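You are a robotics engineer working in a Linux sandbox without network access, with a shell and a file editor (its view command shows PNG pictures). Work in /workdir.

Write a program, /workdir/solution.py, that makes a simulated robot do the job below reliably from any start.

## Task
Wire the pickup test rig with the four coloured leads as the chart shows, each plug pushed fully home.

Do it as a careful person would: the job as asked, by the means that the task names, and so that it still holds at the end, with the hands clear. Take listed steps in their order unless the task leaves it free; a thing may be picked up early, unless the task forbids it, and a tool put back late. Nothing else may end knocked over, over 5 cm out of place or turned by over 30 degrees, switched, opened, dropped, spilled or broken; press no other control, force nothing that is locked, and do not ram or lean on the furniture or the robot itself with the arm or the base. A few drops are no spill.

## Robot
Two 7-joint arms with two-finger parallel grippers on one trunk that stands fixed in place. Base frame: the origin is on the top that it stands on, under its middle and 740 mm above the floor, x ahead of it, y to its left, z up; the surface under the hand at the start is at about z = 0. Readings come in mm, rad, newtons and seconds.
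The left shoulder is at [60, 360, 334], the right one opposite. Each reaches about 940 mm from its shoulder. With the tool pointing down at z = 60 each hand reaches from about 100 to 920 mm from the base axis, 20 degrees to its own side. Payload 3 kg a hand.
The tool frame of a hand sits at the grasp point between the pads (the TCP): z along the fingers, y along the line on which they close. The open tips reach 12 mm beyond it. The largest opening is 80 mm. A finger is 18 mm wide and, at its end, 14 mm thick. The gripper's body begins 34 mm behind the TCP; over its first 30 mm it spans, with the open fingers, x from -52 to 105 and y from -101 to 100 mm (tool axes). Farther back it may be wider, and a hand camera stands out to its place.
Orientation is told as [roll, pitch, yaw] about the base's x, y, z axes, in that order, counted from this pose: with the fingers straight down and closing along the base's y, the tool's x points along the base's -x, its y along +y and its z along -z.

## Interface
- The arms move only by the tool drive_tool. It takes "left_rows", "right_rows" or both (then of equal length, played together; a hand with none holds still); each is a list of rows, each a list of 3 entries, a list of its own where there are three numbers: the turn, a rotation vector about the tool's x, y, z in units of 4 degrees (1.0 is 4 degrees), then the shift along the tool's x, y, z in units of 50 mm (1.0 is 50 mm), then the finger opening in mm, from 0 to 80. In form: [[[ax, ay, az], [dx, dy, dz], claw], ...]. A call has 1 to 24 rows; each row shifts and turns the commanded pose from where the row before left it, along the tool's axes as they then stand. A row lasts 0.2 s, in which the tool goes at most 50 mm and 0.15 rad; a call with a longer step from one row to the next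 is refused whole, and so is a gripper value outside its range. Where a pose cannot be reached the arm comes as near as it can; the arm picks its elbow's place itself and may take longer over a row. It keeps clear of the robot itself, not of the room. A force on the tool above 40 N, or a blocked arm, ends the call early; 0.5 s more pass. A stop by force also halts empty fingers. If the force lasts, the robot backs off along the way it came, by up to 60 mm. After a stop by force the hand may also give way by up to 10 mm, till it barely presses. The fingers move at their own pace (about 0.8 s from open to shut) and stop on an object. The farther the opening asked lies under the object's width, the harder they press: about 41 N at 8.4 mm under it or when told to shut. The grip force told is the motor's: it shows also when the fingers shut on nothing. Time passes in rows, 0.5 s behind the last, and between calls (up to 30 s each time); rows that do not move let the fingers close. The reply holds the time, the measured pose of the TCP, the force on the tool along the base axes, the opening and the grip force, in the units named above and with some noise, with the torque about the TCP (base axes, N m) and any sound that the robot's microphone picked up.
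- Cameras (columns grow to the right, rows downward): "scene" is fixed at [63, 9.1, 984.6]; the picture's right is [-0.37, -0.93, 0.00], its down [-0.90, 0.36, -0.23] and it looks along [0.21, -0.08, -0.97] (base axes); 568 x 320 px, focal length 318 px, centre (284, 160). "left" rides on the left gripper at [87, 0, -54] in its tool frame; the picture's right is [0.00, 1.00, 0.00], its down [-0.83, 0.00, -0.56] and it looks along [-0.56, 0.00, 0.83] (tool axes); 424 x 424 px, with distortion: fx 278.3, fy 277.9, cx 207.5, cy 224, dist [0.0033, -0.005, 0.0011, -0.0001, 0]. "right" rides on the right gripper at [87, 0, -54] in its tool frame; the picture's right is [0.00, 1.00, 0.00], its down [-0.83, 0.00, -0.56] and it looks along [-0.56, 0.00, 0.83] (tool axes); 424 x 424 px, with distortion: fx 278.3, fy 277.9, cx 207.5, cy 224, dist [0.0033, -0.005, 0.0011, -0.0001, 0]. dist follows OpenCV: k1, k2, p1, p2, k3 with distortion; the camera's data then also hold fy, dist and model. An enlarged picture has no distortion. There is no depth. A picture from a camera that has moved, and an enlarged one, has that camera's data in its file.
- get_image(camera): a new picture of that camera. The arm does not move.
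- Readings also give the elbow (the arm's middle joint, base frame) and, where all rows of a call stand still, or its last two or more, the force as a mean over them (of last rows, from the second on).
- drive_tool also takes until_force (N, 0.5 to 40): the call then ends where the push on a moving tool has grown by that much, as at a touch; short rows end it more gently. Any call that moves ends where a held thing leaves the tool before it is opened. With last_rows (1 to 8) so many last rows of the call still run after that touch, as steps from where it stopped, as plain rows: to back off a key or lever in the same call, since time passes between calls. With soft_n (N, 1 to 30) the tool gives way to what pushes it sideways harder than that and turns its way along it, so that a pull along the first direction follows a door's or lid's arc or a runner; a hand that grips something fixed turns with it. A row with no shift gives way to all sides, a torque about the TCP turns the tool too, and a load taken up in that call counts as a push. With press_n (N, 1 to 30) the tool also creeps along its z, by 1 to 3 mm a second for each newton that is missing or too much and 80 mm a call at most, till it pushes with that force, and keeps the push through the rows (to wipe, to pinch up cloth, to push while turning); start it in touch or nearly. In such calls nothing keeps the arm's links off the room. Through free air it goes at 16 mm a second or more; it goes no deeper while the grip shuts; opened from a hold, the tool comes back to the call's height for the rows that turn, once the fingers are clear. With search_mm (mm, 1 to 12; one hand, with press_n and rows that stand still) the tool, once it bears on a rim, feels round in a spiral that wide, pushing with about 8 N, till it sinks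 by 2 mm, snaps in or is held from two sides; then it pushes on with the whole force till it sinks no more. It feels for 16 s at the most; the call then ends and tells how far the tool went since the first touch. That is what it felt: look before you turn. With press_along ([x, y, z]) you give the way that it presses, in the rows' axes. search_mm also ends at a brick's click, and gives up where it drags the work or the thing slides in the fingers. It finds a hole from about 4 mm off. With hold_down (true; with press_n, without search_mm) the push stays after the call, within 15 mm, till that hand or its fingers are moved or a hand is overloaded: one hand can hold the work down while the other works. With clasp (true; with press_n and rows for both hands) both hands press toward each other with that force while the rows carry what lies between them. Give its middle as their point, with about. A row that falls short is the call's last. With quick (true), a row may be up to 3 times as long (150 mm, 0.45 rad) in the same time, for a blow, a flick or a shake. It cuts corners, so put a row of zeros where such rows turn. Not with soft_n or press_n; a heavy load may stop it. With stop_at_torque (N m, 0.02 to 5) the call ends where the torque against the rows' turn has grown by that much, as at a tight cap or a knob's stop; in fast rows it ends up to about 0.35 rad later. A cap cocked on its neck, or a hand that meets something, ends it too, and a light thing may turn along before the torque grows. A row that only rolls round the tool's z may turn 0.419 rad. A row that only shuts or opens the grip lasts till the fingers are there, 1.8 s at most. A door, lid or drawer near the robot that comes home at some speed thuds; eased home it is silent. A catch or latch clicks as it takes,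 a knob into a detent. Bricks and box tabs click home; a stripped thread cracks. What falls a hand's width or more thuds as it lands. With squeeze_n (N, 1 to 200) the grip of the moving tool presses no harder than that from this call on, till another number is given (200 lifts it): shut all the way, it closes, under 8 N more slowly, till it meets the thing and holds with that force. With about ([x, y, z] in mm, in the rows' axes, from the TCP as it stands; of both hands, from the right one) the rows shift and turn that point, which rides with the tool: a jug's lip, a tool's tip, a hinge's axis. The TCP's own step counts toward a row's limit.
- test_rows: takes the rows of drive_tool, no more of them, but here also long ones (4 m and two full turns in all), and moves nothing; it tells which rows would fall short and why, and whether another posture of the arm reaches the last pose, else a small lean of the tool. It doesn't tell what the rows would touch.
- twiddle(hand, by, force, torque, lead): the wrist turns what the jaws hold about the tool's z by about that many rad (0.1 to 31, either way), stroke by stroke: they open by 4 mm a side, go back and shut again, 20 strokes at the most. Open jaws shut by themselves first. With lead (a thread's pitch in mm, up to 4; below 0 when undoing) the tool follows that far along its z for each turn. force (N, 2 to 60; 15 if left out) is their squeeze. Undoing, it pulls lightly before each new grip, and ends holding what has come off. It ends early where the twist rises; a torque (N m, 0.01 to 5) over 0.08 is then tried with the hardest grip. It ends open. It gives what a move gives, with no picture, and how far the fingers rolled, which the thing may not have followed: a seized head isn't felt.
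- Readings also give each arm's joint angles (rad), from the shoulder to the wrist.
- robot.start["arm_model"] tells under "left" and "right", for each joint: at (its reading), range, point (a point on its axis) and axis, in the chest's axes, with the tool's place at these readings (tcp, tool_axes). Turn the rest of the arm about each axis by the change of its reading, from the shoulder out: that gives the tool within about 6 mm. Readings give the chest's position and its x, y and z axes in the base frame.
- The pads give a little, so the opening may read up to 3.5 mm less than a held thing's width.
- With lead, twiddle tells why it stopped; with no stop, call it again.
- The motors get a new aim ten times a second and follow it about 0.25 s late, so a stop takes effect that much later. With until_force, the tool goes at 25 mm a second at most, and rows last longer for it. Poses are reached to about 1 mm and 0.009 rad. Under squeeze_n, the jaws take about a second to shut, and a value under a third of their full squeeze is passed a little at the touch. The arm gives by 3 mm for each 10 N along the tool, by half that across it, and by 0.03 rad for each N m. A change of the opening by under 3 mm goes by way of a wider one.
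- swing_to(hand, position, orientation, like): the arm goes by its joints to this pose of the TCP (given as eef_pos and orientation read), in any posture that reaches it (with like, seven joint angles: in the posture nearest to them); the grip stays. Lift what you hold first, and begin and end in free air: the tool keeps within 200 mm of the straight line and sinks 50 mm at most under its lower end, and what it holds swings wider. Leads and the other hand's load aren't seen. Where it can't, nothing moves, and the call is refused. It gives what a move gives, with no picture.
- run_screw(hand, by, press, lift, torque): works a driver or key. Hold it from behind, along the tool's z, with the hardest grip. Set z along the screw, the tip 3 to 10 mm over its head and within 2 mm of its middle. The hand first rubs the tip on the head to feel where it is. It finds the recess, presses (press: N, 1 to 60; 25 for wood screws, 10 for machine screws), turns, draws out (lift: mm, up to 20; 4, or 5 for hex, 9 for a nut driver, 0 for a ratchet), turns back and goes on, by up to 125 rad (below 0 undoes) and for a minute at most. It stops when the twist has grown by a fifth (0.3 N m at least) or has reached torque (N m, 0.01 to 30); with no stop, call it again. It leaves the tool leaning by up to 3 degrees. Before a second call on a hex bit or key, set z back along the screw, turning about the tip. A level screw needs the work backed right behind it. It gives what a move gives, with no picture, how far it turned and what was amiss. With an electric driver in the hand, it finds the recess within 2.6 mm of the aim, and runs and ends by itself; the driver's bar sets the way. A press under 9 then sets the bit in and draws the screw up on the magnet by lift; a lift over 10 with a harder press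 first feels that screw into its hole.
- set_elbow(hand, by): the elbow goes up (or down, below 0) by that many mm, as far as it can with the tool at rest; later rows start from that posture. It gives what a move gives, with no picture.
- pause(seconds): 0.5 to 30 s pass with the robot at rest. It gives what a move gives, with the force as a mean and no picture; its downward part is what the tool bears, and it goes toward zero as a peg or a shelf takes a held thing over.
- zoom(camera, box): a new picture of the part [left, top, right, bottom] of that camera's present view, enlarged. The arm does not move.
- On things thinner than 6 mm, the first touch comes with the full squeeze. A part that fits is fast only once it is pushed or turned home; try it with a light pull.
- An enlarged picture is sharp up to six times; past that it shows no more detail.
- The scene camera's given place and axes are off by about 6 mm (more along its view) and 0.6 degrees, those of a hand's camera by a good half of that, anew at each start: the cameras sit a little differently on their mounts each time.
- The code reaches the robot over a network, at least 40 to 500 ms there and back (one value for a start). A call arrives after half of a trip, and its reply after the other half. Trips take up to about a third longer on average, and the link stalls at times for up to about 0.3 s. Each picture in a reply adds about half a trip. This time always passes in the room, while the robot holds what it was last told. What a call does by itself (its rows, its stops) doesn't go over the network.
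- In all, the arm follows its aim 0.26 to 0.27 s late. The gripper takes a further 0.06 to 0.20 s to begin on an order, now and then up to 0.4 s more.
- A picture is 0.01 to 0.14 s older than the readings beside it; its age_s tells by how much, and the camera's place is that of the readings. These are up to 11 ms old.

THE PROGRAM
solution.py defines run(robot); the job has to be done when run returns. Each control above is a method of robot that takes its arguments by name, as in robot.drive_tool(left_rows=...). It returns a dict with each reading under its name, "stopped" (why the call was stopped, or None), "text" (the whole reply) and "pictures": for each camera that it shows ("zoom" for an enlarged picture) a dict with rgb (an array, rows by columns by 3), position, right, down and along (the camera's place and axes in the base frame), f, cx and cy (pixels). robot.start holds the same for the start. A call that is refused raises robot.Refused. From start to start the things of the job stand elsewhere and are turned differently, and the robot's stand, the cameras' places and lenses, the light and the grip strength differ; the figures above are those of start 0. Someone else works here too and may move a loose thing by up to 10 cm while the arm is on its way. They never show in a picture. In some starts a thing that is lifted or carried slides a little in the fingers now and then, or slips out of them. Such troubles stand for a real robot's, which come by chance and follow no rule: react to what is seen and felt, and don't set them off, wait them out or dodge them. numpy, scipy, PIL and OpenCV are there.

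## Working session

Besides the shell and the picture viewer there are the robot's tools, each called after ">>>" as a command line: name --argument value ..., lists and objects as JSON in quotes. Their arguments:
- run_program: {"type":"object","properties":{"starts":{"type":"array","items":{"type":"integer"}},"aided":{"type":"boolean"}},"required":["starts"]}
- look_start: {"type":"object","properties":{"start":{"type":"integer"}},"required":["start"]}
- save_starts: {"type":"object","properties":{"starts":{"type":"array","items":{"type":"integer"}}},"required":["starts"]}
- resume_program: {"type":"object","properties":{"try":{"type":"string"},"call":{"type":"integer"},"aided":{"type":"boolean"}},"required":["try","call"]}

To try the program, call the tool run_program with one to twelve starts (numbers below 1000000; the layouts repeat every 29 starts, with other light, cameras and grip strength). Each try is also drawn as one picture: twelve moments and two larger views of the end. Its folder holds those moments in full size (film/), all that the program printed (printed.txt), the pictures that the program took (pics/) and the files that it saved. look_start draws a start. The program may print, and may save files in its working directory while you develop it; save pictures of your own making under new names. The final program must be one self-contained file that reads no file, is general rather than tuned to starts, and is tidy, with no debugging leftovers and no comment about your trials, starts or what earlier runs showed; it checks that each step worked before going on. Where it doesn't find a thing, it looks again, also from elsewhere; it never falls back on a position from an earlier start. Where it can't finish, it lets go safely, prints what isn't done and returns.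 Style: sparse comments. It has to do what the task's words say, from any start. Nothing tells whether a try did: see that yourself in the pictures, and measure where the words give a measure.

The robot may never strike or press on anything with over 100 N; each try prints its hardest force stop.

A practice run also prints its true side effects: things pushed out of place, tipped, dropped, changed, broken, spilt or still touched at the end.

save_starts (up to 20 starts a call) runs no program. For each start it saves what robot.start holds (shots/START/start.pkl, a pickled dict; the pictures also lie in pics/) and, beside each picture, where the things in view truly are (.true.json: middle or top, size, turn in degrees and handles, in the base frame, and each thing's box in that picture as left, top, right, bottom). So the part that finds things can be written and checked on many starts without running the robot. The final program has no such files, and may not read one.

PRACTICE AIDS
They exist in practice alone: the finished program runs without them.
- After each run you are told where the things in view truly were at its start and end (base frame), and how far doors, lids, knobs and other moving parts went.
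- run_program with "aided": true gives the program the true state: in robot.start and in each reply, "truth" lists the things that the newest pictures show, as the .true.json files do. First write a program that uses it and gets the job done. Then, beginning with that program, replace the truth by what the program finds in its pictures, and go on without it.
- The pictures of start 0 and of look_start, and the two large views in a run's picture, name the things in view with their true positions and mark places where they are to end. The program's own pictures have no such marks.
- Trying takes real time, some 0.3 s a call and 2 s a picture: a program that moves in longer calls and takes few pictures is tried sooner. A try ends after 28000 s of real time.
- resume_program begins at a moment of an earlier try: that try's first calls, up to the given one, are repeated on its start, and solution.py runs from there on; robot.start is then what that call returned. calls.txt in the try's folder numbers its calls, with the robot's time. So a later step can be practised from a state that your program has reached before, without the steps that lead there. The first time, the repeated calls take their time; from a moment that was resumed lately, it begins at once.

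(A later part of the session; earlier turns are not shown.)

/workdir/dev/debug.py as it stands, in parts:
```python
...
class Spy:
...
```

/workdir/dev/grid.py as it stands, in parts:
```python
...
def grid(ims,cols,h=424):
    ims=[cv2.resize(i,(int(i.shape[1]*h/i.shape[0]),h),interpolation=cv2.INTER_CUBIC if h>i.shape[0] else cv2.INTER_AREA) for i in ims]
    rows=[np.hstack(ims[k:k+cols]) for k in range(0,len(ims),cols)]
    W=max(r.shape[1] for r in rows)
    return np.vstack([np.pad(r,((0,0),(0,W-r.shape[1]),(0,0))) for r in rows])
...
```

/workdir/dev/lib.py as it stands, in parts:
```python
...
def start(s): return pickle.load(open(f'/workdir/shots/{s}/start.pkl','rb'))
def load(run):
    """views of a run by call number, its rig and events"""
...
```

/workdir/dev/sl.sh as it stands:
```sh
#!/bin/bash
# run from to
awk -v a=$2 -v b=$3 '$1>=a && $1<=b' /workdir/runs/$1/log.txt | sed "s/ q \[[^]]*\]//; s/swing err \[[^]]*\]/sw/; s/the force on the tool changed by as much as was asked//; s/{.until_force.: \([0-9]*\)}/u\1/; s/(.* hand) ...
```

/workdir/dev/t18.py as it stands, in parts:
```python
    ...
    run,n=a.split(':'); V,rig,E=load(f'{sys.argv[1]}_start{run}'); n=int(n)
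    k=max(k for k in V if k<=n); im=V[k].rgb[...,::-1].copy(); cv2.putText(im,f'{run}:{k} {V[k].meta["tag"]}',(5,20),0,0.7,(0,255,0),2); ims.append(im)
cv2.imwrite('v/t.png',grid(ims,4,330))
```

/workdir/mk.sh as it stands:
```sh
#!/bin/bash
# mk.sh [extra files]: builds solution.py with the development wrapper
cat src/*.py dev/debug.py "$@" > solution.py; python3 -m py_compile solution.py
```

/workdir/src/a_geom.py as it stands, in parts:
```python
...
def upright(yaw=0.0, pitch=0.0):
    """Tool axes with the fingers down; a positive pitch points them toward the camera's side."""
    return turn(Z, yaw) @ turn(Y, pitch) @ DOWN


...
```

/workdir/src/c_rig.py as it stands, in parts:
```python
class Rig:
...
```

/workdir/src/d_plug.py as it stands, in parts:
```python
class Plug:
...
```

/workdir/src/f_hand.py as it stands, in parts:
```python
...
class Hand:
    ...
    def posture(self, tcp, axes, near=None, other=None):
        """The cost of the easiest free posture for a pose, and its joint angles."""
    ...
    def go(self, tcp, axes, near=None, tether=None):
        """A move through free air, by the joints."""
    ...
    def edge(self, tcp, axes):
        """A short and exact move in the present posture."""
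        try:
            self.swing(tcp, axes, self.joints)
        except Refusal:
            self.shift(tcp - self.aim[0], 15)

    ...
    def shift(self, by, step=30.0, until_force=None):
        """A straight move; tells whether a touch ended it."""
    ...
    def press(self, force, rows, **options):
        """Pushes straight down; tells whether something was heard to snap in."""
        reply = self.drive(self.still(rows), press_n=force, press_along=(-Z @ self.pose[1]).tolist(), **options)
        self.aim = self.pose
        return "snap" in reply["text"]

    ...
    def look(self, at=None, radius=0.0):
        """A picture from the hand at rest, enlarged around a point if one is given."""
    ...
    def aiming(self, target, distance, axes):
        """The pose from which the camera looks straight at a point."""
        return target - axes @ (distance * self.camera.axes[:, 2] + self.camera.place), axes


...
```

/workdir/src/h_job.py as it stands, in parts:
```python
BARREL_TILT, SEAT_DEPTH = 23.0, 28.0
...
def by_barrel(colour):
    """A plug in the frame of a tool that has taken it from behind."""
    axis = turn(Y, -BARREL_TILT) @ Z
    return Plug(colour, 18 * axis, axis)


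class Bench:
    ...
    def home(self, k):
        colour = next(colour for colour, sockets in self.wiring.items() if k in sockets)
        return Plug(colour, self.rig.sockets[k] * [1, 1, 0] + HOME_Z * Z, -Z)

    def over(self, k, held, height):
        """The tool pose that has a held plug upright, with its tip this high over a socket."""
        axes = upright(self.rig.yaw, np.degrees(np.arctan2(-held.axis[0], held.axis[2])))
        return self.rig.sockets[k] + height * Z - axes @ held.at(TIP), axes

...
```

```bash
cd /workdir && dev/sl.sh 024_start6 330 520 150 | head -150; ls runs/024_start6 runs/024_start6/film
```

```text
330 578.6 > find [red]
332 578.6 < find [[<red [282.7 7.1 7. ] [-0.426 -0.905 0. ] 0.75> [v331 v332]]]
332 578.6 truth [([282.0, 9.0, 7.0], 90), ([410.0, 100.0, 51.0], 0)]
332 578.6 plan <red [282.7 7.1 7. ] [-0.426 -0.905 0. ] 0.75> <G right [272.5 -14.6 13.4] (6.4, 0, 20.0, ([ 0. , 0. , 64.8]), 1.1)> 0.1s
332 578.6 > wire [<G right [272.5 -14.6 13.4] (6.4, 0, 20.0, ([ 0. , 0. , 64.8]), 1.1)>]
332 578.6 > look_again [<G right [272.5 -14.6 13.4] (6.4, 0, 20.0, ([ 0. , 0. , 64.8]), 1.1)> <function shaft_grips at 0x7fe89218b100>]
333 584.8 . r 0 sw [272.2 -14.6 204.9] F [ 1.2 -0.1 0.2] g 79.3
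334 586.1 . r 1 [272.3 -14.6 205. ] F [-0.1 -0.5 -0.2] g 20.0
335 587.3 . r 0 sw [272.8 -14.9 118.7] F [ 0.2 -0.7 -0.6] g 20.0
336 587.3 plan <red [283. 10.1 7. ] [-0.43 -0.903 0. ] 0.89> <G right [272.7 -11.5 13.4] (6.4, 0, 20.0, ([ 0. , 0. , 64.5]), 1.1)> 0.0s
336 587.3 < look_again <G right [272.7 -11.5 13.4] (6.4, 0, 20.0, ([ 0. , 0. , 64.5]), 1.1)>
336 587.3 > take [<G right [272.7 -11.5 13.4] (6.4, 0, 20.0, ([ 0. , 0. , 64.5]), 1.1)>]
337 589.4 . r 0 sw [273. -11.6 59.7] F [-0.2 -0.7 -0.4] g 20.0
338 592.4 . r 12 u4 [272.9 -11.9 12.8] F [-0.1 -0.4 -0.3] g 20.0
339 593.5 . r 1 [272.9 -11.9 12.8] F [-0.3 0.1 -0.3] g 5.2
339 593.5 > lift [right red]
340 598.8 . r 10 u5 [271.7 -11.6 129.3] F [-0.2 0. 0.3] g 5.2
341 602.4 . r 7 u5 [272.8 -12.4 204.4] F [ 0.8 -0.8 -0.1] g 5.2
341 602.4 > hand_over [right <red [-24.2 0. 5.8] [1. 0. 0.] 0.89> -85.2]
342 605.1 . r 0 sw [279.5 -49.9 235.3] F [-0.1 0.7 -1. ] g 5.2
343 607.6 . l 0 sw [376.4 -8. 267.8] F [ 0.2 0.3 -0.8] g 79.9
344 609.0 . l 1 [376.3 -8. 267.9] F [1.1 0.5 0.4] g 38.0
345 609.9 . l 0 sw [350.4 -16.2 256.1] F [ 0. -0.1 -0.5] g 38.0
346 612.1 . l 8 u8 [314.4 -26.1 240.3] F [ 0.5 -0.4 0.3] g 38.0
347 613.3 . l 1 [314.5 -26.1 240.3] F [-0.1 -0.8 0.9] g 13.2
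348 614.3 . r 1 [279.4 -50. 235.1] F [ 0. -0.9 -0.3] g 36.4
349 615.7 . l 4 [384.6 -4.6 272.3] F [ 0. 0.2 -0.2] g 13.2
350 620.4 . r 0 sw [ 420.1 -329.8 500.1] F [0.1 0.2 0.2] g 36.4
351 621.5 . r 1 [ 420. -329.7 500.2] F [ 0.2 -0.4 -0.4] g 80.3
351 621.5 < hand_over <red [-7.1 0. 16.6] [-0.392 0. 0.92 ] 0.89>
351 621.5 > insert [left <red [-7.1 0. 16.6] [-0.392 0. 0.92 ] 0.89> 4]
352 625.3 . l 0 sw [ 410.1 -158.8 211.7] F [-0.4 0.1 -1.3] g 13.3
353 626.3 . l 0 sw [ 409.3 -159.4 137.3] F [ 0.2 0.8 -0.4] g 13.3
354 627.2 . l 0 sw [ 410.1 -158.6 103.4] F [ 1.1 -0.1 -0.1] g 13.3
355 628.9 . l 5 u5 [ 409.9 -158.9 87.6] F [ 0.9 -0.2 -2.7] g 13.3 stopped in row 5 
355 628.9 > push_home [left <red [-7.1 0. 16.6] [-0.392 0. 0.92 ] 0.89> 4 False]
356 632.3 . l 14 {'press_n': 18, 'soft_n': 1} [ 410.2 -158.9 70.7] F [-0.4 0.5 15.9] g 13.3 heard: snap
357 633.7 . l 1 [ 410.2 -158.9 70.8] F [ 0. -0.3 0.3] g 20.1
358 634.6 . l 0 sw [ 423.9 -159.2 103. ] F [0.2 0. 0.2] g 20.1
359 639.4 . l 9 u5 [ 399.4 -158.9 205.8] F [ 0.4 -1.3 0.2] g 20.1
360 643.7 . l 0 sw [419.8 330.6 499.7] F [-0.3 -0.3 -0.3] g 20.1
361 645.0 . l 1 [419.9 330.3 499.8] F [-0.3 -0.3 0.1] g 80.1
363 645.0 height red 100 -0.4 [51.0]
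363 645.0 height yellow 40 -0.8 [51.0]
365 645.0 height red -159 -3.3 [51.0]
365 645.0 height yellow -201 -3.0 [51.0]
365 645.0 height white -243 -2.5 [51.0]
367 645.0 height white -340 -2.9 [51.0]
367 645.0 seated [0, 1, 4, 5, 6, 7] {}
369 645.0 > find [blue]
373 645.0 < find [[<blue [ 229.5 -294.2 7. ] [0.071 0.997 0. ] 0.78> [v370 v371]] [<blue [ 269.3 -296.7 7. ] [0.083 0.997 0. ] 0.74> [v372 v373]]]
373 645.0 truth [([229.0, -294.0, 7.0], 90), ([269.0, -297.0, 7.0], 90)]
373 645.0 plan <blue [ 229.5 -294.2 7. ] [0.071 0.997 0. ] 0.78> <G left [ 231.2 -270.2 13.4] (6.4, 0, 20.0, ([ 0. , 0. , -94.1]), 5.9)> 0.4s
373 645.0 plan <blue [ 269.3 -296.7 7. ] [0.083 0.997 0. ] 0.74> <G left [ 271.3 -272.8 13.4] (6.4, 0, 20.0, ([ 0. , 0. , -94.8]), 2.7)> 0.3s
373 645.0 > wire [<G left [ 271.3 -272.8 13.4] (6.4, 0, 20.0, ([ 0. , 0. , -94.8]), 2.7)>]
373 645.0 > look_again [<G left [ 271.3 -272.8 13.4] (6.4, 0, 20.0, ([ 0. , 0. , -94.8]), 2.7)> <function shaft_grips at 0x7fe89218b100>]
374 652.0 . l 0 sw [ 271.4 -273.2 204.6] F [-0.8 0.3 -0.2] g 80.1
375 653.4 . l 1 [ 271.6 -273. 204.6] F [-0.4 -0.4 0.3] g 20.6
376 654.4 . l 0 sw [ 270.8 -273. 118. ] F [0.8 0. 0.2] g 20.6
377 654.4 plan <blue [ 269. -298.4 7. ] [0.079 0.997 0. ] 0.92> <G left [ 270.9 -274.4 13.4] (6.4, 0, 20.0, ([ 0. , 0. , -94.6]), 0.1)> 0.1s
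377 654.4 < look_again <G left [ 270.9 -274.4 13.4] (6.4, 0, 20.0, ([ 0. , 0. , -94.6]), 0.1)>
377 654.4 > take [<G left [ 270.9 -274.4 13.4] (6.4, 0, 20.0, ([ 0. , 0. , -94.6]), 0.1)>]
378 656.6 . l 0 sw [ 270.9 -274.7 60.6] F [ 0.5 -0.3 0.4] g 20.6
379 659.6 . l 12 u4 [ 270.6 -274.3 12.8] F [-0.7 0.5 -0.8] g 20.6
380 660.6 . l 1 [ 270.6 -274.4 13. ] F [1. 0.1 0.8] g 5.5
380 660.6 > lift [left blue]
381 665.9 . l 10 u5 [ 271.2 -274.6 129.5] F [-0.1 0.3 -0.1] g 5.5
382 669.5 . l 7 u5 [ 270.8 -274.9 204.8] F [ 0.7 0.4 -0.7] g 5.5
382 669.5 > hand_over [left <blue [-24. 0. 5.9] [ 1. -0. 0.004] 0.92> -195.7]
383 672.1 . l 0 sw [ 280. -200.1 235.3] F [-0.5 0.3 0.6] g 5.5
384 674.3 . r 0 sw [ 380.8 -234.2 264.3] F [-0.3 0.4 -0.1] g 80.3
385 675.5 . r 1 [ 381. -234.6 263.9] F [-0.4 0.4 0.3] g 37.6
386 676.4 . r 0 sw [ 352.4 -228.9 253.4] F [-0.3 1. 0.3] g 37.6
387 678.6 . r 8 u8 [ 315.9 -221.6 239.9] F [ 0.5 -0.1 -0.1] g 37.6
388 679.8 . r 1 [ 316. -221.7 240. ] F [ 0. -0.4 0.7] g 13.2
389 681.0 . l 1 [ 280.1 -200.1 234.9] F [ 0. 0.5 -0.2] g 36.6
390 682.3 . r 4 [ 389.8 -236.9 265.9] F [ 0.3 -0.4 0.6] g 13.2
391 687.0 . l 0 sw [420.1 330.1 499.4] F [ 0.4 -0.8 -0.4] g 36.6
392 688.1 . l 1 [420.2 330. 499.4] F [ 1.2 -0.4 0.8] g 80.2
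392 688.1 < hand_over <blue [-6.4 0. 16.6] [-0.392 -0. 0.92 ] 0.92>
392 688.1 > insert [right <blue [-6.4 0. 16.6] [-0.392 -0. 0.92 ] 0.92> 3]
393 691.6 . r 0 sw [ 410.1 -116.7 212.2] F [-0.3 -0.3 0.3] g 13.2
394 692.6 . r 0 sw [ 410.4 -117.3 136.9] F [ 0.1 -0.6 -0.5] g 13.2
395 693.5 . r 0 sw [ 410.4 -116.4 102.9] F [0.2 1.3 0.3] g 13.2
396 694.7 . r 5 u5 [ 410.1 -116.2 98.9] F [0.9 0.6 1.4] g 13.2 stopped in row 3 
397 700.6 . r 10 {'press_n': 16, 'search_mm': 7} [ 411.1 -116.3 75. ] F [-1.4 0.1 3.3] g 13.1 the right tool went since the first touch: [0.7, 0.1, -1
397 700.6 > push_home [right <blue [-6.4 0. 16.6] [-0.392 -0. 0.92 ] 0.92> 3 False]
398 704.0 . r 14 {'press_n': 18, 'soft_n': 1} [ 411.3 -116.5 74.2] F [-0.1 -0.5 17.7] g 13.1
399 705.8 . r 1 [ 411.2 -116.6 74.5] F [ 0.8 0.1 -0.8] g 20.0
400 706.6 . r 0 sw [ 411.2 -116.7 78.5] F [ 0.7 0.5 -0.6] g 20.0
401 707.6 . r 1 [ 411.2 -116.6 78.4] F [-0.2 0.2 0.6] g 13.0
402 711.0 . r 14 {'press_n': 18, 'soft_n': 1} [ 411.1 -117.1 76. ] F [ 0.3 1.9 15. ] g 13.0
403 713.1 . r 1 [ 411.7 -117. 77.8] F [-0.1 -0.1 0.1] g 19.9
404 713.9 . r 0 sw [ 410.2 -117.2 78.8] F [ 0.3 -0.7 -0.5] g 19.9
405 714.9 . r 1 [ 410.2 -117.1 78.8] F [ 0.2 0.5 -0.1] g 13.1
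406 718.3 . r 14 {'press_n': 18, 'soft_n': 1} [ 410.6 -117.3 77.7] F [ 0. 1.2 17.5] g 13.4
407 720.3 . r 1 [ 410.5 -117.4 78.7] F [ 0.7 0. -0.6] g 20.2
408 721.2 . r 0 sw [ 423.6 -117.9 111.3] F [-0.8 0.6 0.2] g 20.2
409 725.7 . r 9 u5 [ 398.8 -117.8 205.4] F [-0.6 -0.4 -0.8] g 20.2
410 729.5 . r 0 sw [ 419.8 -329.7 500. ] F [-0.7 0.8 -0.4] g 20.2
411 730.9 . r 1 [ 420.1 -329.9 499.8] F [ 0.7 -0.7 -0.3] g 80.0
413 730.9 height red 100 -0.7 [51.0]
413 730.9 height yellow 40 -0.8 [51.0]
415 730.9 height blue -117 3.2 [56.0]
415 730.9 > look_at_socket [3]
416 735.8 . r 0 sw [ 339. -113.8 256.5] F [ 0.2 0. -0.6] g 80.0
417 735.8 height blue -117 4.0 [56.0]
418 740.2 . r 0 sw [ 420.4 -330.1 499.4] F [ 1. 0.2 -0.5] g 80.0
418 740.2 < look_at_socket 4.0
418 740.2 height red -159 -1.9 [51.0]
418 740.2 height yellow -201 -3.0 [51.0]
418 740.2 height white -243 -2.5 [51.0]
420 740.2 height white -340 -2.7 [51.0]
420 740.2 seated [0, 1, 3, 4, 5, 6, 7] {3: np.float64(3.971889571603052)}
420 740.2 > reseat [3]
421 744.9 . l 0 sw [ 423.3 -116.6 215.7] F [-0.3 0. 0.6] g 80.2
422 746.3 . l 1 [ 423.5 -116.5 215.9] F [-0.4 0.6 -0.8] g 24.6
423 747.3 . l 0 sw [ 424. -117. 106.8] F [-0.2 -0.4 -0.1] g 24.6
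424 749.3 . l 7 u8 [ 409.9 -116.2 74.3] F [ 0.2 0.9 -0.7] g 24.6
425 750.5 . l 1 [ 409.9 -116.3 74.4] F [-0.5 -2.5 1.2] g 13.4
425 750.5 > push_home [left <blue [-7. 0. 16.6] [-0.391 0. 0.921] 0.00> 3]
426 753.9 . l 14 {'press_n': 18, 'soft_n': 1} [ 410.1 -117.1 71.7] F [-1.7 0.8 18.4] g 13.3
427 755.9 . l 1 [ 410.1 -117. 72.5] F [0.9 0. 0.2] g 20.5
428 756.7 . l 0 sw [ 409.9 -116.6 78.9] F [ 0. 0.3 -0.2] g 20.5
429 757.7 . l 1 [ 410. -116.8 79.1] F [-0.4 -0.2 0.6] g 13.1
430 761.1 . l 14 {'press_n': 18, 'soft_n': 1} [ 410.4 -116.9 78.1] F [ 0.3 -0.8 17.6] g 13.1
431 762.9 . l 1 [ 410.5 -116.9 78.6] F [ 0. -0.1 -0.1] g 20.1
432 763.7 . l 0 sw [ 409.9 -116.6 78.6] F [ 0. 0. -0.5] g 20.1
433 764.7 . l 1 [ 409.9 -116.6 78.6] F [ 0.1 0. -0.1] g 13.6
434 768.1 . l 14 {'press_n': 18, 'soft_n': 1} [ 410.2 -116.8 77.4] F [-0.5 -0.1 16.6] g 13.6
435 769.5 . l 1 [ 410.3 -116.7 77.1] F [-0.8 -0.1 -0.8] g 20.0
436 770.3 . l 0 sw [ 423.8 -116.6 110.1] F [-0.9 -1. -0.6] g 20.0
437 774.9 . l 9 u5 [ 397.8 -116.4 205.2] F [0.4 0.3 0.3] g 20.0
438 779.1 . l 0 sw [420.3 329.9 499.5] F [-0.7 -0.2 -0.1] g 20.0
439 780.5 . l 1 [420.4 329.9 499.4] F [ 0. -1.2 -0.2] g 79.9
441 780.5 height red 100 -1.2 [51.0]
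441 780.5 height yellow 40 -1.3 [51.0]
443 780.5 height blue -117 2.4 [55.0]
443 780.5 > look_at_socket [3]
444 785.4 . r 0 sw [ 338.8 -113.7 257.1] F [-0.5 0.2 0.6] g 80.0
445 785.4 height blue -117 2.5 [55.0]
446 789.8 . r 0 sw [ 419.6 -330. 500.4] F [ 0.8 -0.2 0.2] g 80.0
446 789.8 < look_at_socket 2.5
446 789.8 height red -159 -2.6 [51.0]
446 789.8 height yellow -201 -2.8 [51.0]
446 789.8 height white -243 -2.5 [51.0]
448 789.8 height white -340 -2.7 [51.0]
448 789.8 seated [0, 1, 3, 4, 5, 6, 7] {3: np.float64(2.4680259683474914)}
448 789.8 > reseat [3]
449 794.1 . r 0 sw [ 423.9 -116.7 215.6] F [ 0.3 -0.5 -0.2] g 80.0
runs/024_start6:
calls.txt
dbg.pkl
film
film.png
log.txt
pics
printed.txt
solution.py

runs/024_start6/film:
00_0s.png
01_37s.png
02_77s.png
03_117s.png
04_172s.png
05_243s.png
06_306s.png
07_429s.png
08_592s.png
09_731s.png
10_855s.png
11_965s.png
```

```bash
cd /workdir && python3 - <<'E'
exec(open('dev/lib.py').read())
V,rig,E=load('024_start6')
print([(k,v.meta['tag'],v.meta['hand']) for k,v in V.items() if k>380])
E
```

```text
[(412, 'inspect', 'left'), (413, 'inspect', 'right'), (414, 'inspect', 'left'), (415, 'inspect', 'right'), (417, 'look_at_socket', 'right'), (419, 'inspect', 'left'), (420, 'inspect', 'right'), (440, 'inspect', 'left'), (441, 'inspect', 'right'), (442, 'inspect', 'left'), (443, 'inspect', 'right'), (445, 'look_at_socket', 'right'), (447, 'inspect', 'left'), (448, 'inspect', 'right'), (468, 'inspect', 'left'), (469, 'inspect', 'right'), (470, 'inspect', 'left'), (471, 'inspect', 'right'), (473, 'look_at_socket', 'right'), (475, 'inspect', 'left'), (476, 'inspect', 'right'), (496, 'inspect', 'left'), (497, 'inspect', 'right'), (498, 'inspect', 'left'), (499, 'inspect', 'right'), (501, 'look_at_socket', 'right'), (503, 'inspect',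 'left'), (504, 'inspect', 'right'), (505, 'step', 'left'), (506, 'step', 'right'), (507, 'find', 'left'), (508, 'find', 'right'), (512, 'look_again', 'left'), (538, 'inspect', 'left'), (539, 'inspect', 'right'), (540, 'inspect', 'left'), (541, 'inspect', 'right'), (543, 'look_at_socket', 'right'), (545, 'inspect', 'left'), (546, 'inspect', 'right')]
```

```bash
cd /workdir && python3 - <<'E'
exec(open('dev/lib.py').read())
V,rig,E=load('024_start6')
ims=[]
for k in (364,365,414,415,417,445,501,543):
    im=V[k].rgb[...,::-1].copy(); cv2.putText(im,f'{k} {V[k].meta["tag"]}',(5,20),0,0.7,(0,255,0),2); ims.append(im)
cv2.imwrite('v/t.png',grid(ims,4,450))
E
```

```text
(no output)
```

View /workdir/v/t.png

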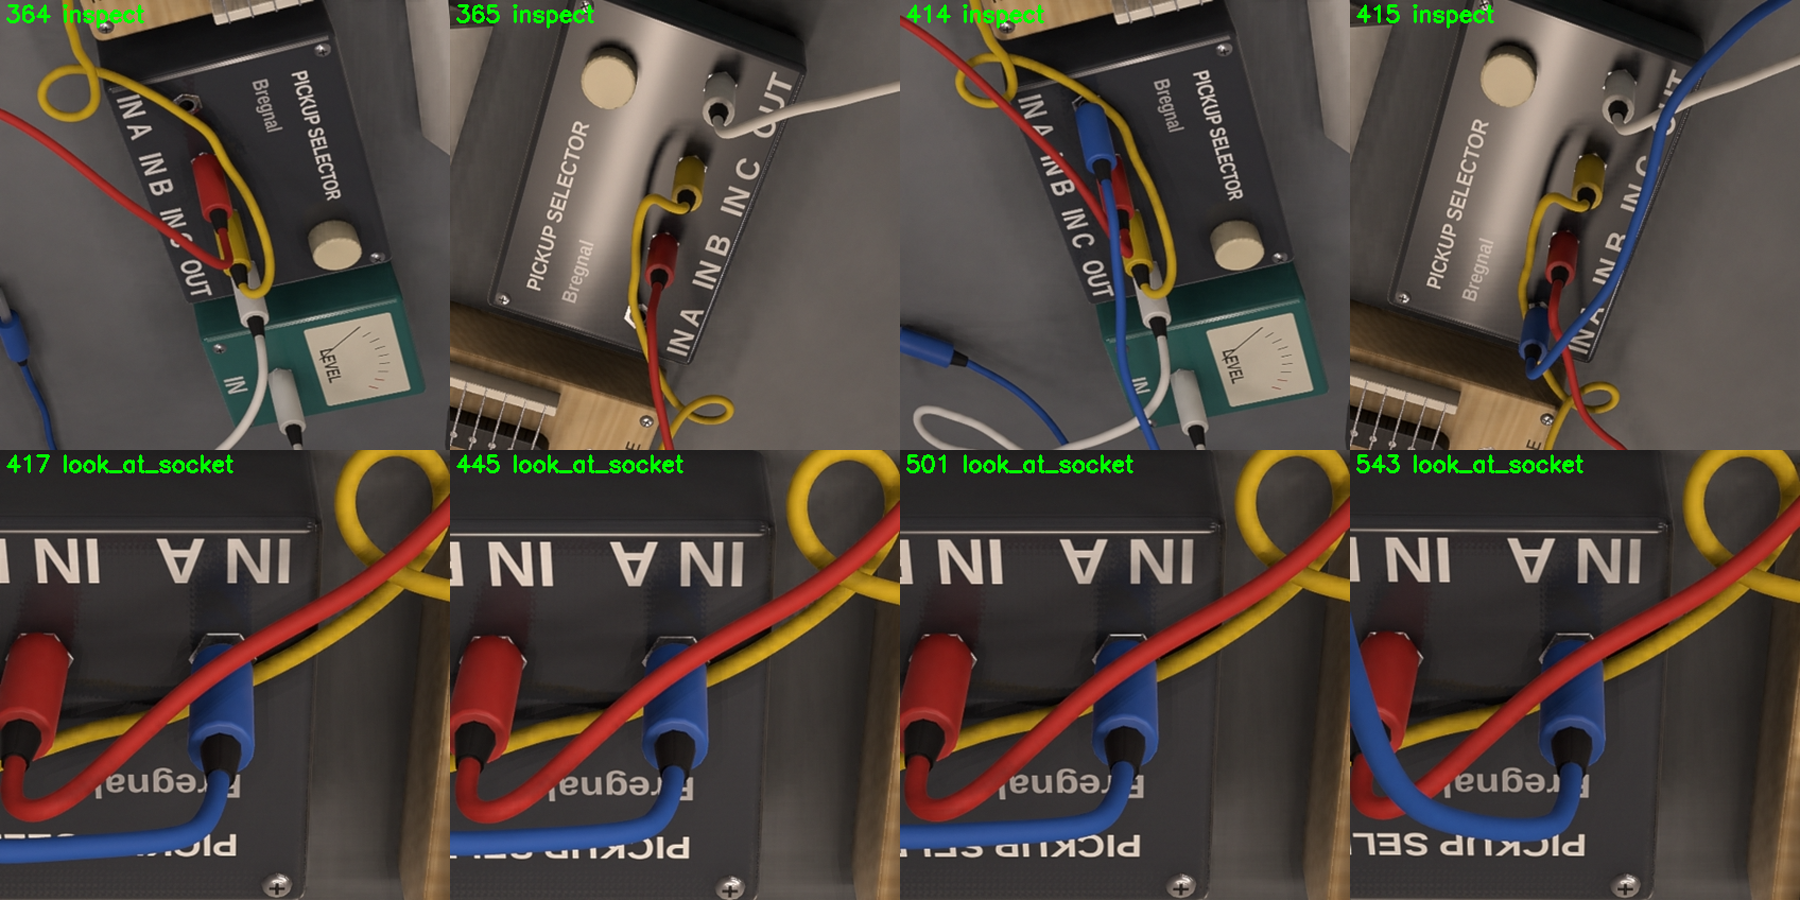

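```bash
cd /workdir && sed -n '392,410p' runs/024_start6/calls.txt | cut -c1-160; cat > dev/mkres.py <<'E'
# mkres.py RUN START -> dev/res_data.py with what a resumed program lacks
import sys,pickle,base64,numpy as np
run,s=sys.argv[1:3]
st=pickle.load(open(f'/workdir/shots/{s}/start.pkl','rb')); d=pickle.load(open(f'/workdir/runs/{run}/dbg.pkl','rb'))
def plain(v): return v.tolist() if isinstance(v,np.ndarray) else {k:plain(x) for k,x in v.items()} if isinstance(v,dict) else [plain(x) for x in v] if isinstance(v,(list,tuple)) else float(v) if isinstance(v,np.floating) else v
data=plain(dict(arm_model=st['arm_model'],cams=d['cams'],rig=d['rig']))
open('/workdir/dev/res_data.py','w').write('RES = %r\n'%data+'''
_spy_init = Spy.__init__
def _res_init(s, robot):
    _spy_init(s, robot); s.start = dict(robot.start); s.start['arm_model'] = RES['arm_model']
    pic = dict(f=1, cx=1, cy=1, rgb=np.zeros((4, 4, 3)), right=X, down=Y, along=Z, position=X)
    s.start['pictures'] = dict(left=pic, right=pic)
Spy.__init__ = _res_init
def restore(job, seated):
    job.bot.rig = Rig(*RES['rig'])
    for h in job.bot.hands:
        for k, v in RES['cams'][h.name].items(): setattr(h.camera, k, np.array(v) if isinstance(v, list) else v)
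        job.serves[h] = [k for k in range(8) if all(h.posture(*job.over(k, by_barrel(None), z))[0] < 4 for z in (115, -SEAT_DEPTH))]
    job.wiring = dict(white=[6, 7], yellow=[1, 5], red=[0, 4], blue=[2, 3])
    for k in seated: job.seated[k] = job.home(k); job.tried.add(k)
''')
E
python3 dev/mkres.py 024_start6 6; ls -la dev/res_data.py
cat > dev/x1.py <<'E'
def main(job):
    restore(job, [0, 1, 4, 5, 6, 7])
    L, R = job.bot.hands; k = 3
    R.claw = 0.0
    held = Plug('blue', np.array([-6.4, 0, 16.6]), np.array([-0.392, 0, 0.92]))
    see = lambda: L.look(job.rig.sockets[k] + 5 * Z, 40)
    L.go(*L.aiming(job.rig.sockets[k], 330, upright(-110)))
    see()
    R.shift(-20 * Z, 4, until_force=5)
    see()
    R.press(16, 10, search_mm=7)
    R.press(18, 14, soft_n=1)
    see()
    R.edge(*job.over(k, held, 6))
    see()
E
./mk.sh dev/res_data.py dev/x1.py
```

```text
392 688.1 s drive_tool
393 691.6 s swing_to
394 692.6 s swing_to
395 693.5 s swing_to
396 694.7 s drive_tool
397 700.6 s drive_tool
398 704.0 s drive_tool
399 705.8 s drive_tool
400 706.6 s swing_to
401 707.6 s drive_tool
402 711.0 s drive_tool
403 713.1 s drive_tool
404 713.9 s swing_to
405 714.9 s drive_tool
406 718.3 s drive_tool
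407 720.3 s drive_tool
408 721.2 s swing_to
409 725.7 s drive_tool
410 729.5 s swing_to
-rw-r--r-- 1 agent agent 3147 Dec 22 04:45 dev/res_data.py
```

>>> resume_program --try "024_start6" --call 395 --aided true

```text
start 6: the program ran to its end; ended at 702 s after 0 calls; force stops 0; side effects: rig blue lead b is still touched; rig blue lead is still touched; picture: runs/025_start6/film.png
truly, at the start (base frame, mm): red patch lead middle [234.0, 66.0, 3.0]; red jack plug middle [205.0, -68.0, 7.0], turned -177.0 degrees; red jack plug middle [245.0, -71.0, 7.0], turned -27.0 degrees; yellow patch lead middle [320.0, 117.0, 3.0]; yellow jack plug middle [309.0, -19.0, 7.0], turned -169.0 degrees; yellow jack plug middle [349.0, -17.0, 7.0], turned -163.0 degrees; blue patch lead middle [238.0, -430.0, 3.0]; blue jack plug middle [229.0, -294.0, 7.0], turned -13.0 degrees; blue jack plug middle [269.0, -297.0, 7.0], turned -19.0 degrees; white patch lead middle [320.0, -344.0, 3.0]; white jack plug middle [304.0, -208.0, 7.0], turned -10.0 degrees; white jack plug middle [344.0, -209.0, 7.0], turned -10.0 degrees; wiring chart middle [621.0, -17.0, 133.0], turned -94.0 degrees
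truly, at the end (base frame, mm): red patch lead middle [350.0, 145.0, 44.0]; red jack plug middle [267.0, 2.0, 7.0], turned -28.0 degrees; yellow patch lead middle [343.0, 5.0, 67.0]; yellow jack plug middle [396.0, 59.0, 52.0], turned -169.0 degrees; blue patch lead middle [377.0, -263.0, 132.0]; blue jack plug middle [261.0, -301.0, 16.0], turned -159.0 degrees; blue jack plug middle [410.0, -116.0, 82.0], turned 93.0 degrees; white patch lead middle [341.0, -303.0, 110.0]; white jack plug middle [410.0, -243.0, 51.0], turned 80.0 degrees; wiring chart middle [621.0, -17.0, 133.0], turned -94.0 degrees; pickup cover middle [385.0, 305.0, 17.0], turned -90.0 degrees; pole piece board middle [325.0, 305.0, 7.0], turned -90.0 degrees
); print(dict(job.setbacks))
    ~~~~~~~~~~~~~~~~~~~~~~~~~~~~~~^^^^^
  File "solution.py", line 1674, in main
    L.go(*L.aiming(job.rig.sockets[k], 330, upright(-110)))
    ~~~~^^^^^^^^^^^^^^^^^^^^^^^^^^^^^^^^^^^^^^^^^^^^^^^^^^^
  File "solution.py", line 799, in go
    raise Trouble(f"the {self.name} arm cannot reach {tcp.round()}")
<run_path>.Trouble: the left arm cannot reach [445. -20. 271.]
```

```bash
cd /workdir && cat runs/02[34]_start*/log.txt | grep -o 'heard: .*' | sort | uniq -c; cat runs/02[34]_start*/log.txt | grep 'heard' | grep -v "soft_n" | cut -c1-260 | head; cat runs/024_start*/log.txt | grep search_mm | sed 's/.*since the first touch//' | cut -c1-200 | head -8; cat dev/ev.py; python3 dev/ev.py 024 | cut -c1-220
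```

```text
      1 heard: pop, thud
    136 heard: snap
      3 heard: snap stopped in row 10 (left hand): it sank and bears again, or is held from two sides
      5 heard: snap stopped in row 10 (right hand): it sank and bears again, or is held from two sides
      1 heard: thud
153 326.5      . l 10 {'press_n': 16, 'search_mm': 7} [409.5  90.4  71.2] F [-0.4  0.1  2.5] g 13.3 q [0.5 0.3 0.1 2.3 0.3 0.8 0.4] the left tool went since the first touch: [-0.2, -0.2, -12.2] heard: snap stopped in row 10 (left hand): it sank and bears again
310 653.4      . l 10 {'press_n': 16, 'search_mm': 7} [ 409.5 -108.8   70.5] F [1.5 0.  0.3] g 13.3 q [0.8 0.6 0.  1.9 0.3 1.  0.6] the left tool went since the first touch: [-0.2, 0.1, -18.4] heard: snap stopped in row 10 (left hand): it sank and bears again,
462 836.0      . r 0 swing err [0.1 0.3 0.1] [ 420.1 -329.7  500.1] F [-0.8  0.8 -1. ] g 47.2 q [ 0.  -0.6  0.   2.2  0.   1.5 -1.9] heard: pop, thud
552 1076.6      . r 10 {'press_n': 16, 'search_mm': 7} [410.8  30.4  70.8] F [ 0.1 -0.5 -0.3] g 13.3 q [ 0.8  0.5 -0.1  2.1  0.4  0.9  0.5] the right tool went since the first touch: [0.5, 0.3, -17.9] heard: snap stopped in row 10 (right hand): it sank and bea
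338 592.4      . r 10 {'press_n': 16, 'search_mm': 7} [409.2 -66.3  71. ] F [ 0.   0.6 -0.3] g 13.1 q [0.6 0.4 0.  2.3 0.3 0.8 0.4] the right tool went since the first touch: [0.2, 0.8, -18.6] heard: snap stopped in row 10 (right hand): it sank and bears again
206 373.9      . r 0 swing err [ 0.1 -0.3 -0.2] [ 420.1 -330.3  499.8] F [ 0.4 -0.5 -0.5] g 26.4 q [ 0.  -0.6  0.   2.2  0.   1.5 -1.9] heard: thud
301 593.6      . r 10 {'press_n': 16, 'search_mm': 7} [410.6 -66.5  70.8] F [ 1.2 -0.6  1.3] g 13.0 q [0.6 0.4 0.  2.3 0.3 0.8 0.4] the right tool went since the first touch: [0.7, 0.5, -18.7] heard: snap stopped in row 10 (right hand): it sank and bears again
486 892.5      . r 10 {'press_n': 16, 'search_mm': 7} [411.   29.6  71.5] F [-0.4  0.5  1.4] g 13.0 q [ 0.8  0.5 -0.1  2.1  0.4  0.9  0.5] the right tool went since the first touch: [0.3, -0.7, -12.1] heard: snap stopped in row 10 (right hand): it sank and bea
141 251.4      . l 10 {'press_n': 16, 'search_mm': 7} [409.9  40.6  70.7] F [0.3 0.1 1.1] g 13.2 q [ 0.7  0.4 -0.1  2.2  0.4  0.9  0.4] the left tool went since the first touch: [0.4, 0.5, -12.0] heard: snap stopped in row 10 (left hand): it sank and bears aga
347 648.3      . r 10 {'press_n': 16, 'search_mm': 7} [410.3  29.8  71.3] F [-0.1  0.3  0.9] g 13.1 q [0.8 0.5 0.  2.1 0.4 0.9 0.5] the right tool went since the first touch: [0.7, -0.7, -28.3] heard: snap stopped in row 10 (right hand): it sank and bears agai
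: [0.5, 0.3, -17.9] heard: snap stopped in row 10 (right hand): it sank and bears again, or is held from two sides
: [0.2, 0.8, -18.6] heard: snap stopped in row 10 (right hand): it sank and bears again, or is held from two sides
: [0.7, 0.5, -18.7] heard: snap stopped in row 10 (right hand): it sank and bears again, or is held from two sides
: [0.3, -0.7, -12.1] heard: snap stopped in row 10 (right hand): it sank and bears again, or is held from two sides
: [0.4, 0.5, -12.0] heard: snap stopped in row 10 (left hand): it sank and bears again, or is held from two sides
: [1.9, -3.3, -10.6] stopped in row 10 (right hand): it sank and bears again, or is held from two sides
: [1.0, 0.4, -22.9] stopped in row 10 (right hand): it sank and bears again, or is held from two sides
: [0.7, 0.1, -14.1] stopped in row 10 (right hand): it sank and bears again, or is held from two sides
# short digest of runs: python3 dev/ev.py 015
import sys,glob,re
for f in sorted(glob.glob(f'/workdir/runs/{sys.argv[1]}_start*/log.txt'),key=lambda f:int(f.split('start')[1].split('/')[0])):
    L=open(f).read().split('\n'); print('==',f.split('/')[-2],L[-2] if len(L)>1 else '')
    col='';last=None
    for l in L:
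        if '> find' in l: col=l.split('[')[1].split(']')[0]
        m=re.match(r'\s*(\d+)\s+\S+ !! (\w+) (.*)',l)
        if m and (m[1],m[3])!=last: print('   ',m[1],col,m[2],m[3][:110]); last=(m[1],m[3])
        if 'REFUSED' in l or 'leant' in l or 'Traceback' in l or 'Error' in l or '> fetch' in l or '> reseat' in l or '> look_at' in l or '> carry' in l or 'pop' in l or 'thud' in l or 'passed its limit' in l or '   trace' in l: print('   *',col,l[:10],l[-110:])
== 024_start4 372 655.4 real 1634
    163 yellow hand_over the plug slipped out
    165 yellow wire the plug slipped out
== 024_start5 498 909.8 real 2410
   * white 117 220.1  117 220.1 > look_at_socket [7]
   * white 120 228.8  120 228.8 > reseat [7]
   * yellow 188 341.1  188 341.1 > fetch [yellow]
   * yellow 201 365.8  0, array([0. , 0. , 1.8]), 5.7)> <yellow [365.8  31.6   7. ] [-0.105 -0.995  0.   ] 0.82> [-66.2 -56.6   0. ]]
   * red 344 623.3  344 623.3 > look_at_socket [4]
   * red 351 635.1  351 635.1 > reseat [4]
   * blue 382 691.3  382 691.3 > fetch [blue]
   * blue 399 717.1  y([  0. ,  -0. , -51.4]), 4.1)> <blue [ 263.7 -248.8   12.4] [-0.612  0.786 -0.081] 0.89> [-14.   73.8  -0. ]]
== 024_start6 546 964.1 real 2353
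   * yellow 157 267.2  157 267.2 > fetch [yellow]
   * yellow 170 290.3  ay([  0. ,   0. , 177.5]), 4.1)> <yellow [357.7 -15.9   7. ] [-0.17  -0.986  0.   ] 0.75> [-58.  -84.1   0. ]]
   * yellow 235 426.2  235 426.2 > look_at_socket [5]
   * blue 415 730.9  415 730.9 > look_at_socket [3]
   * blue 420 740.2  420 740.2 > reseat [3]
   * blue 443 780.5  443 780.5 > look_at_socket [3]
   * blue 448 789.8  448 789.8 > reseat [3]
   * blue 471 830.3  471 830.3 > look_at_socket [3]
   * blue 476 839.6  476 839.6 > reseat [3]
   * blue 499 880.5  499 880.5 > look_at_socket [3]
   * blue 541 954.7  541 954.7 > look_at_socket [3]
== 024_start9 359 665.4 real 1685
== 024_start11 453 844.5 real 2069
   * white  72 142.6   72 142.6 > look_at_socket [6]
   * white  79 151.8   79 151.8 > fetch [white]
   * white  89 170.3   89 170.3    trace 222 [ 360.7 -188.6   19.5] [ 472.8 -320.2   45.2] [20. 30. 43. 49. 51. 46. 44. 45.]
   * white  89 170.3  ay([ 0. ,  0. , -2.2]), 12.4)> <white [ 354.3 -155.7   13.4] [-0.213  0.961 -0.175] 0.93> [-79.8  55.7  -0. ]]
   * yellow 190 367.7  190 367.7 > fetch [yellow]
    203 yellow look_again the plug is not where it was seen
    205 yellow relocate the plug is not where it was seen
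   * yellow 218 401.1  218 401.1 > fetch [yellow]
   * yellow 231 427.4  0, array([0. , 0. , 0.1]), 5.2)> <yellow [364.3  11.3   7. ] [-0.112 -0.994  0.   ] 0.87> [-64.7 -61.3   0. ]]
   * red 326 606.1  326 606.1 > look_at_socket [6]
   * red 331 616.2  331 616.2 > look_at_socket [7]
== 024_start12 578 1131.8 real 2325
   * white  80 136.1   80 136.1 > fetch [white]
   * white  95 167.0   array([0. , 0. , 4.4]), 4.0)> <white [ 351.6 -220.5    7. ] [-0.199  0.98   0.   ] 0.94> [-52.  -29.5   0. ]]
   * white 107 196.4  107 196.4 > look_at_socket [7]
   * white 145 273.5  145 273.5 > look_at_socket [6]
   * white 150 282.6  150 282.6 > look_at_socket [7]
   * white 153 290.9  153 290.9 > reseat [7]
   * white 174 332.9  174 332.9 > look_at_socket [6]
   * white 179 341.9  179 341.9 > look_at_socket [7]
   * white 182 350.3  182 350.3 > reseat [7]
   * white 203 391.1  203 391.1 > look_at_socket [6]
   * white 208 400.1  208 400.1 > look_at_socket [7]
   * white 211 408.4  211 408.4 > reseat [7]
   * white 232 450.3  232 450.3 > look_at_socket [6]
   * white 237 459.4  237 459.4 > look_at_socket [7]
   * yellow 279 537.1  279 537.1 > look_at_socket [6]
   * yellow 284 546.9  284 546.9 > look_at_socket [7]
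   * yellow 291 555.2  291 555.2 > fetch [yellow]
   * yellow 304 578.8  0, array([0. , 0. , 0.1]), 7.9)> <yellow [367.   -7.3   7. ] [-0.083 -0.997  0.   ] 0.77> [-67.5 -42.7   0. ]]
   * yellow 318 607.5  318 607.5 > look_at_socket [6]
   * yellow 323 617.2  323 617.2 > look_at_socket [7]
   * yellow 363 698.1  363 698.1 > look_at_socket [5]
   * yellow 366 708.2  366 708.2 > look_at_socket [6]
   * yellow 371 716.5  371 716.5 > look_at_socket [7]
   * red 413 796.8  413 796.8 > look_at_socket [5]
   * red 416 806.9  416 806.9 > look_at_socket [6]
   * red 421 815.3  421 815.3 > look_at_socket [7]
   * red 461 893.3  461 893.3 > look_at_socket [5]
   * red 464 903.4  464 903.4 > look_at_socket [6]
   * red 469 911.8  469 911.8 > look_at_socket [7]
   * blue 511 989.7  511 989.7 > look_at_socket [4]
   * blue 514 1000.4 514 1000.4 > look_at_socket [6]
   * blue 519 1008.8 519 1008.8 > look_at_socket [7]
   * blue 562 1093.3 562 1093.3 > look_at_socket [4]
   * blue 565 1104.1 565 1104.1 > look_at_socket [5]
   * blue 568 1112.9 568 1112.9 > look_at_socket [6]
   * blue 573 1121.4 573 1121.4 > look_at_socket [7]
== 024_start14 396 686.4 real 1732
   * white  74 130.3   74 130.3 > fetch [white]
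   * white  95 156.6    0. ,    0. , -172.4]), 2.3)> <white [ 350.6 -162.7    7. ] [-0.154  0.988  0.   ] 0.92> [-51.   12.7   0. ]]
== 024_start15 440 740.3 real 1886
   * white  76 126.6   76 126.6 > fetch [white]
   * white  89 150.7  .0, array([ 0. ,  0. , -0.1]), 2.9)> <white [ 356.1 -198.5    7. ] [0.02 1.   0.  ] 0.86> [-56.4  23.5   0. ]]
   * yellow 185 307.9  185 307.9 > fetch [yellow]
   * yellow 194 322.6  194 322.6    trace 222 [373.2  78.8   9.7] [330.6 234.4  95.6] [10. 21. 26. 38. 57. 73. 87. 95.]
   * yellow 194 322.6  array([ 0. ,  0. , 96.9]), 7.5)> <yellow [364.   44.5   7. ] [-0.276 -0.961  0.   ] 0.79> [-64.3 -69.5   0. ]]
   * yellow 206 373.9  -0.3 -0.2] [ 420.1 -330.3  499.8] F [ 0.4 -0.5 -0.5] g 26.4 q [ 0.  -0.6  0.   2.2  0.   1.5 -1.9] heard: thud
   * red 354 592.6  354 592.6 > fetch [red]
== 024_start18 353 658.0 real 1585
== 024_start19 455 824.9 real 1958
   * yellow 150 271.4  150 271.4 > look_at_socket [6]
   * yellow 155 280.4  155 280.4 > look_at_socket [7]
   * yellow 162 288.2  162 288.2 > fetch [yellow]
   * yellow 175 309.9  ay([  0. ,   0. , 178.3]), 3.9)> <yellow [359.5 -29.5   7. ] [-0.084 -0.996  0.   ] 0.90> [-60.  -20.5   0. ]]
   * yellow 228 405.4  228 405.4 > look_at_socket [6]
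   * yellow 233 414.4  233 414.4 > look_at_socket [7]
   * red 276 490.3  276 490.3 > look_at_socket [5]
   * red 279 499.8  279 499.8 > look_at_socket [6]
   * red 322 577.5  322 577.5 > look_at_socket [6]
   * red 327 586.8  327 586.8 > look_at_socket [7]
   * blue 369 661.9  369 661.9 > look_at_socket [5]
   * blue 372 671.3  372 671.3 > look_at_socket [6]
   * blue 377 679.4  377 679.4 > look_at_socket [7]
   * blue 417 754.4  417 754.4 > look_at_socket [4]
   * blue 424 766.2  424 766.2 > reseat [4]
   * blue 447 807.2  447 807.2 > look_at_socket [5]
   * blue 450 816.8  450 816.8 > look_at_socket [6]
== 024_start20 356 689.3 real 1812
== 024_start22 396 709.7 real 1801
   * white  76 139.8   76 139.8 > fetch [white]
   * white  90 167.7   array([0. , 0. , 0.5]), 5.2)> <white [ 360.6 -202.6    7. ] [-0.065  0.998  0.   ] 0.83> [-61.   27.6   0. ]]
```

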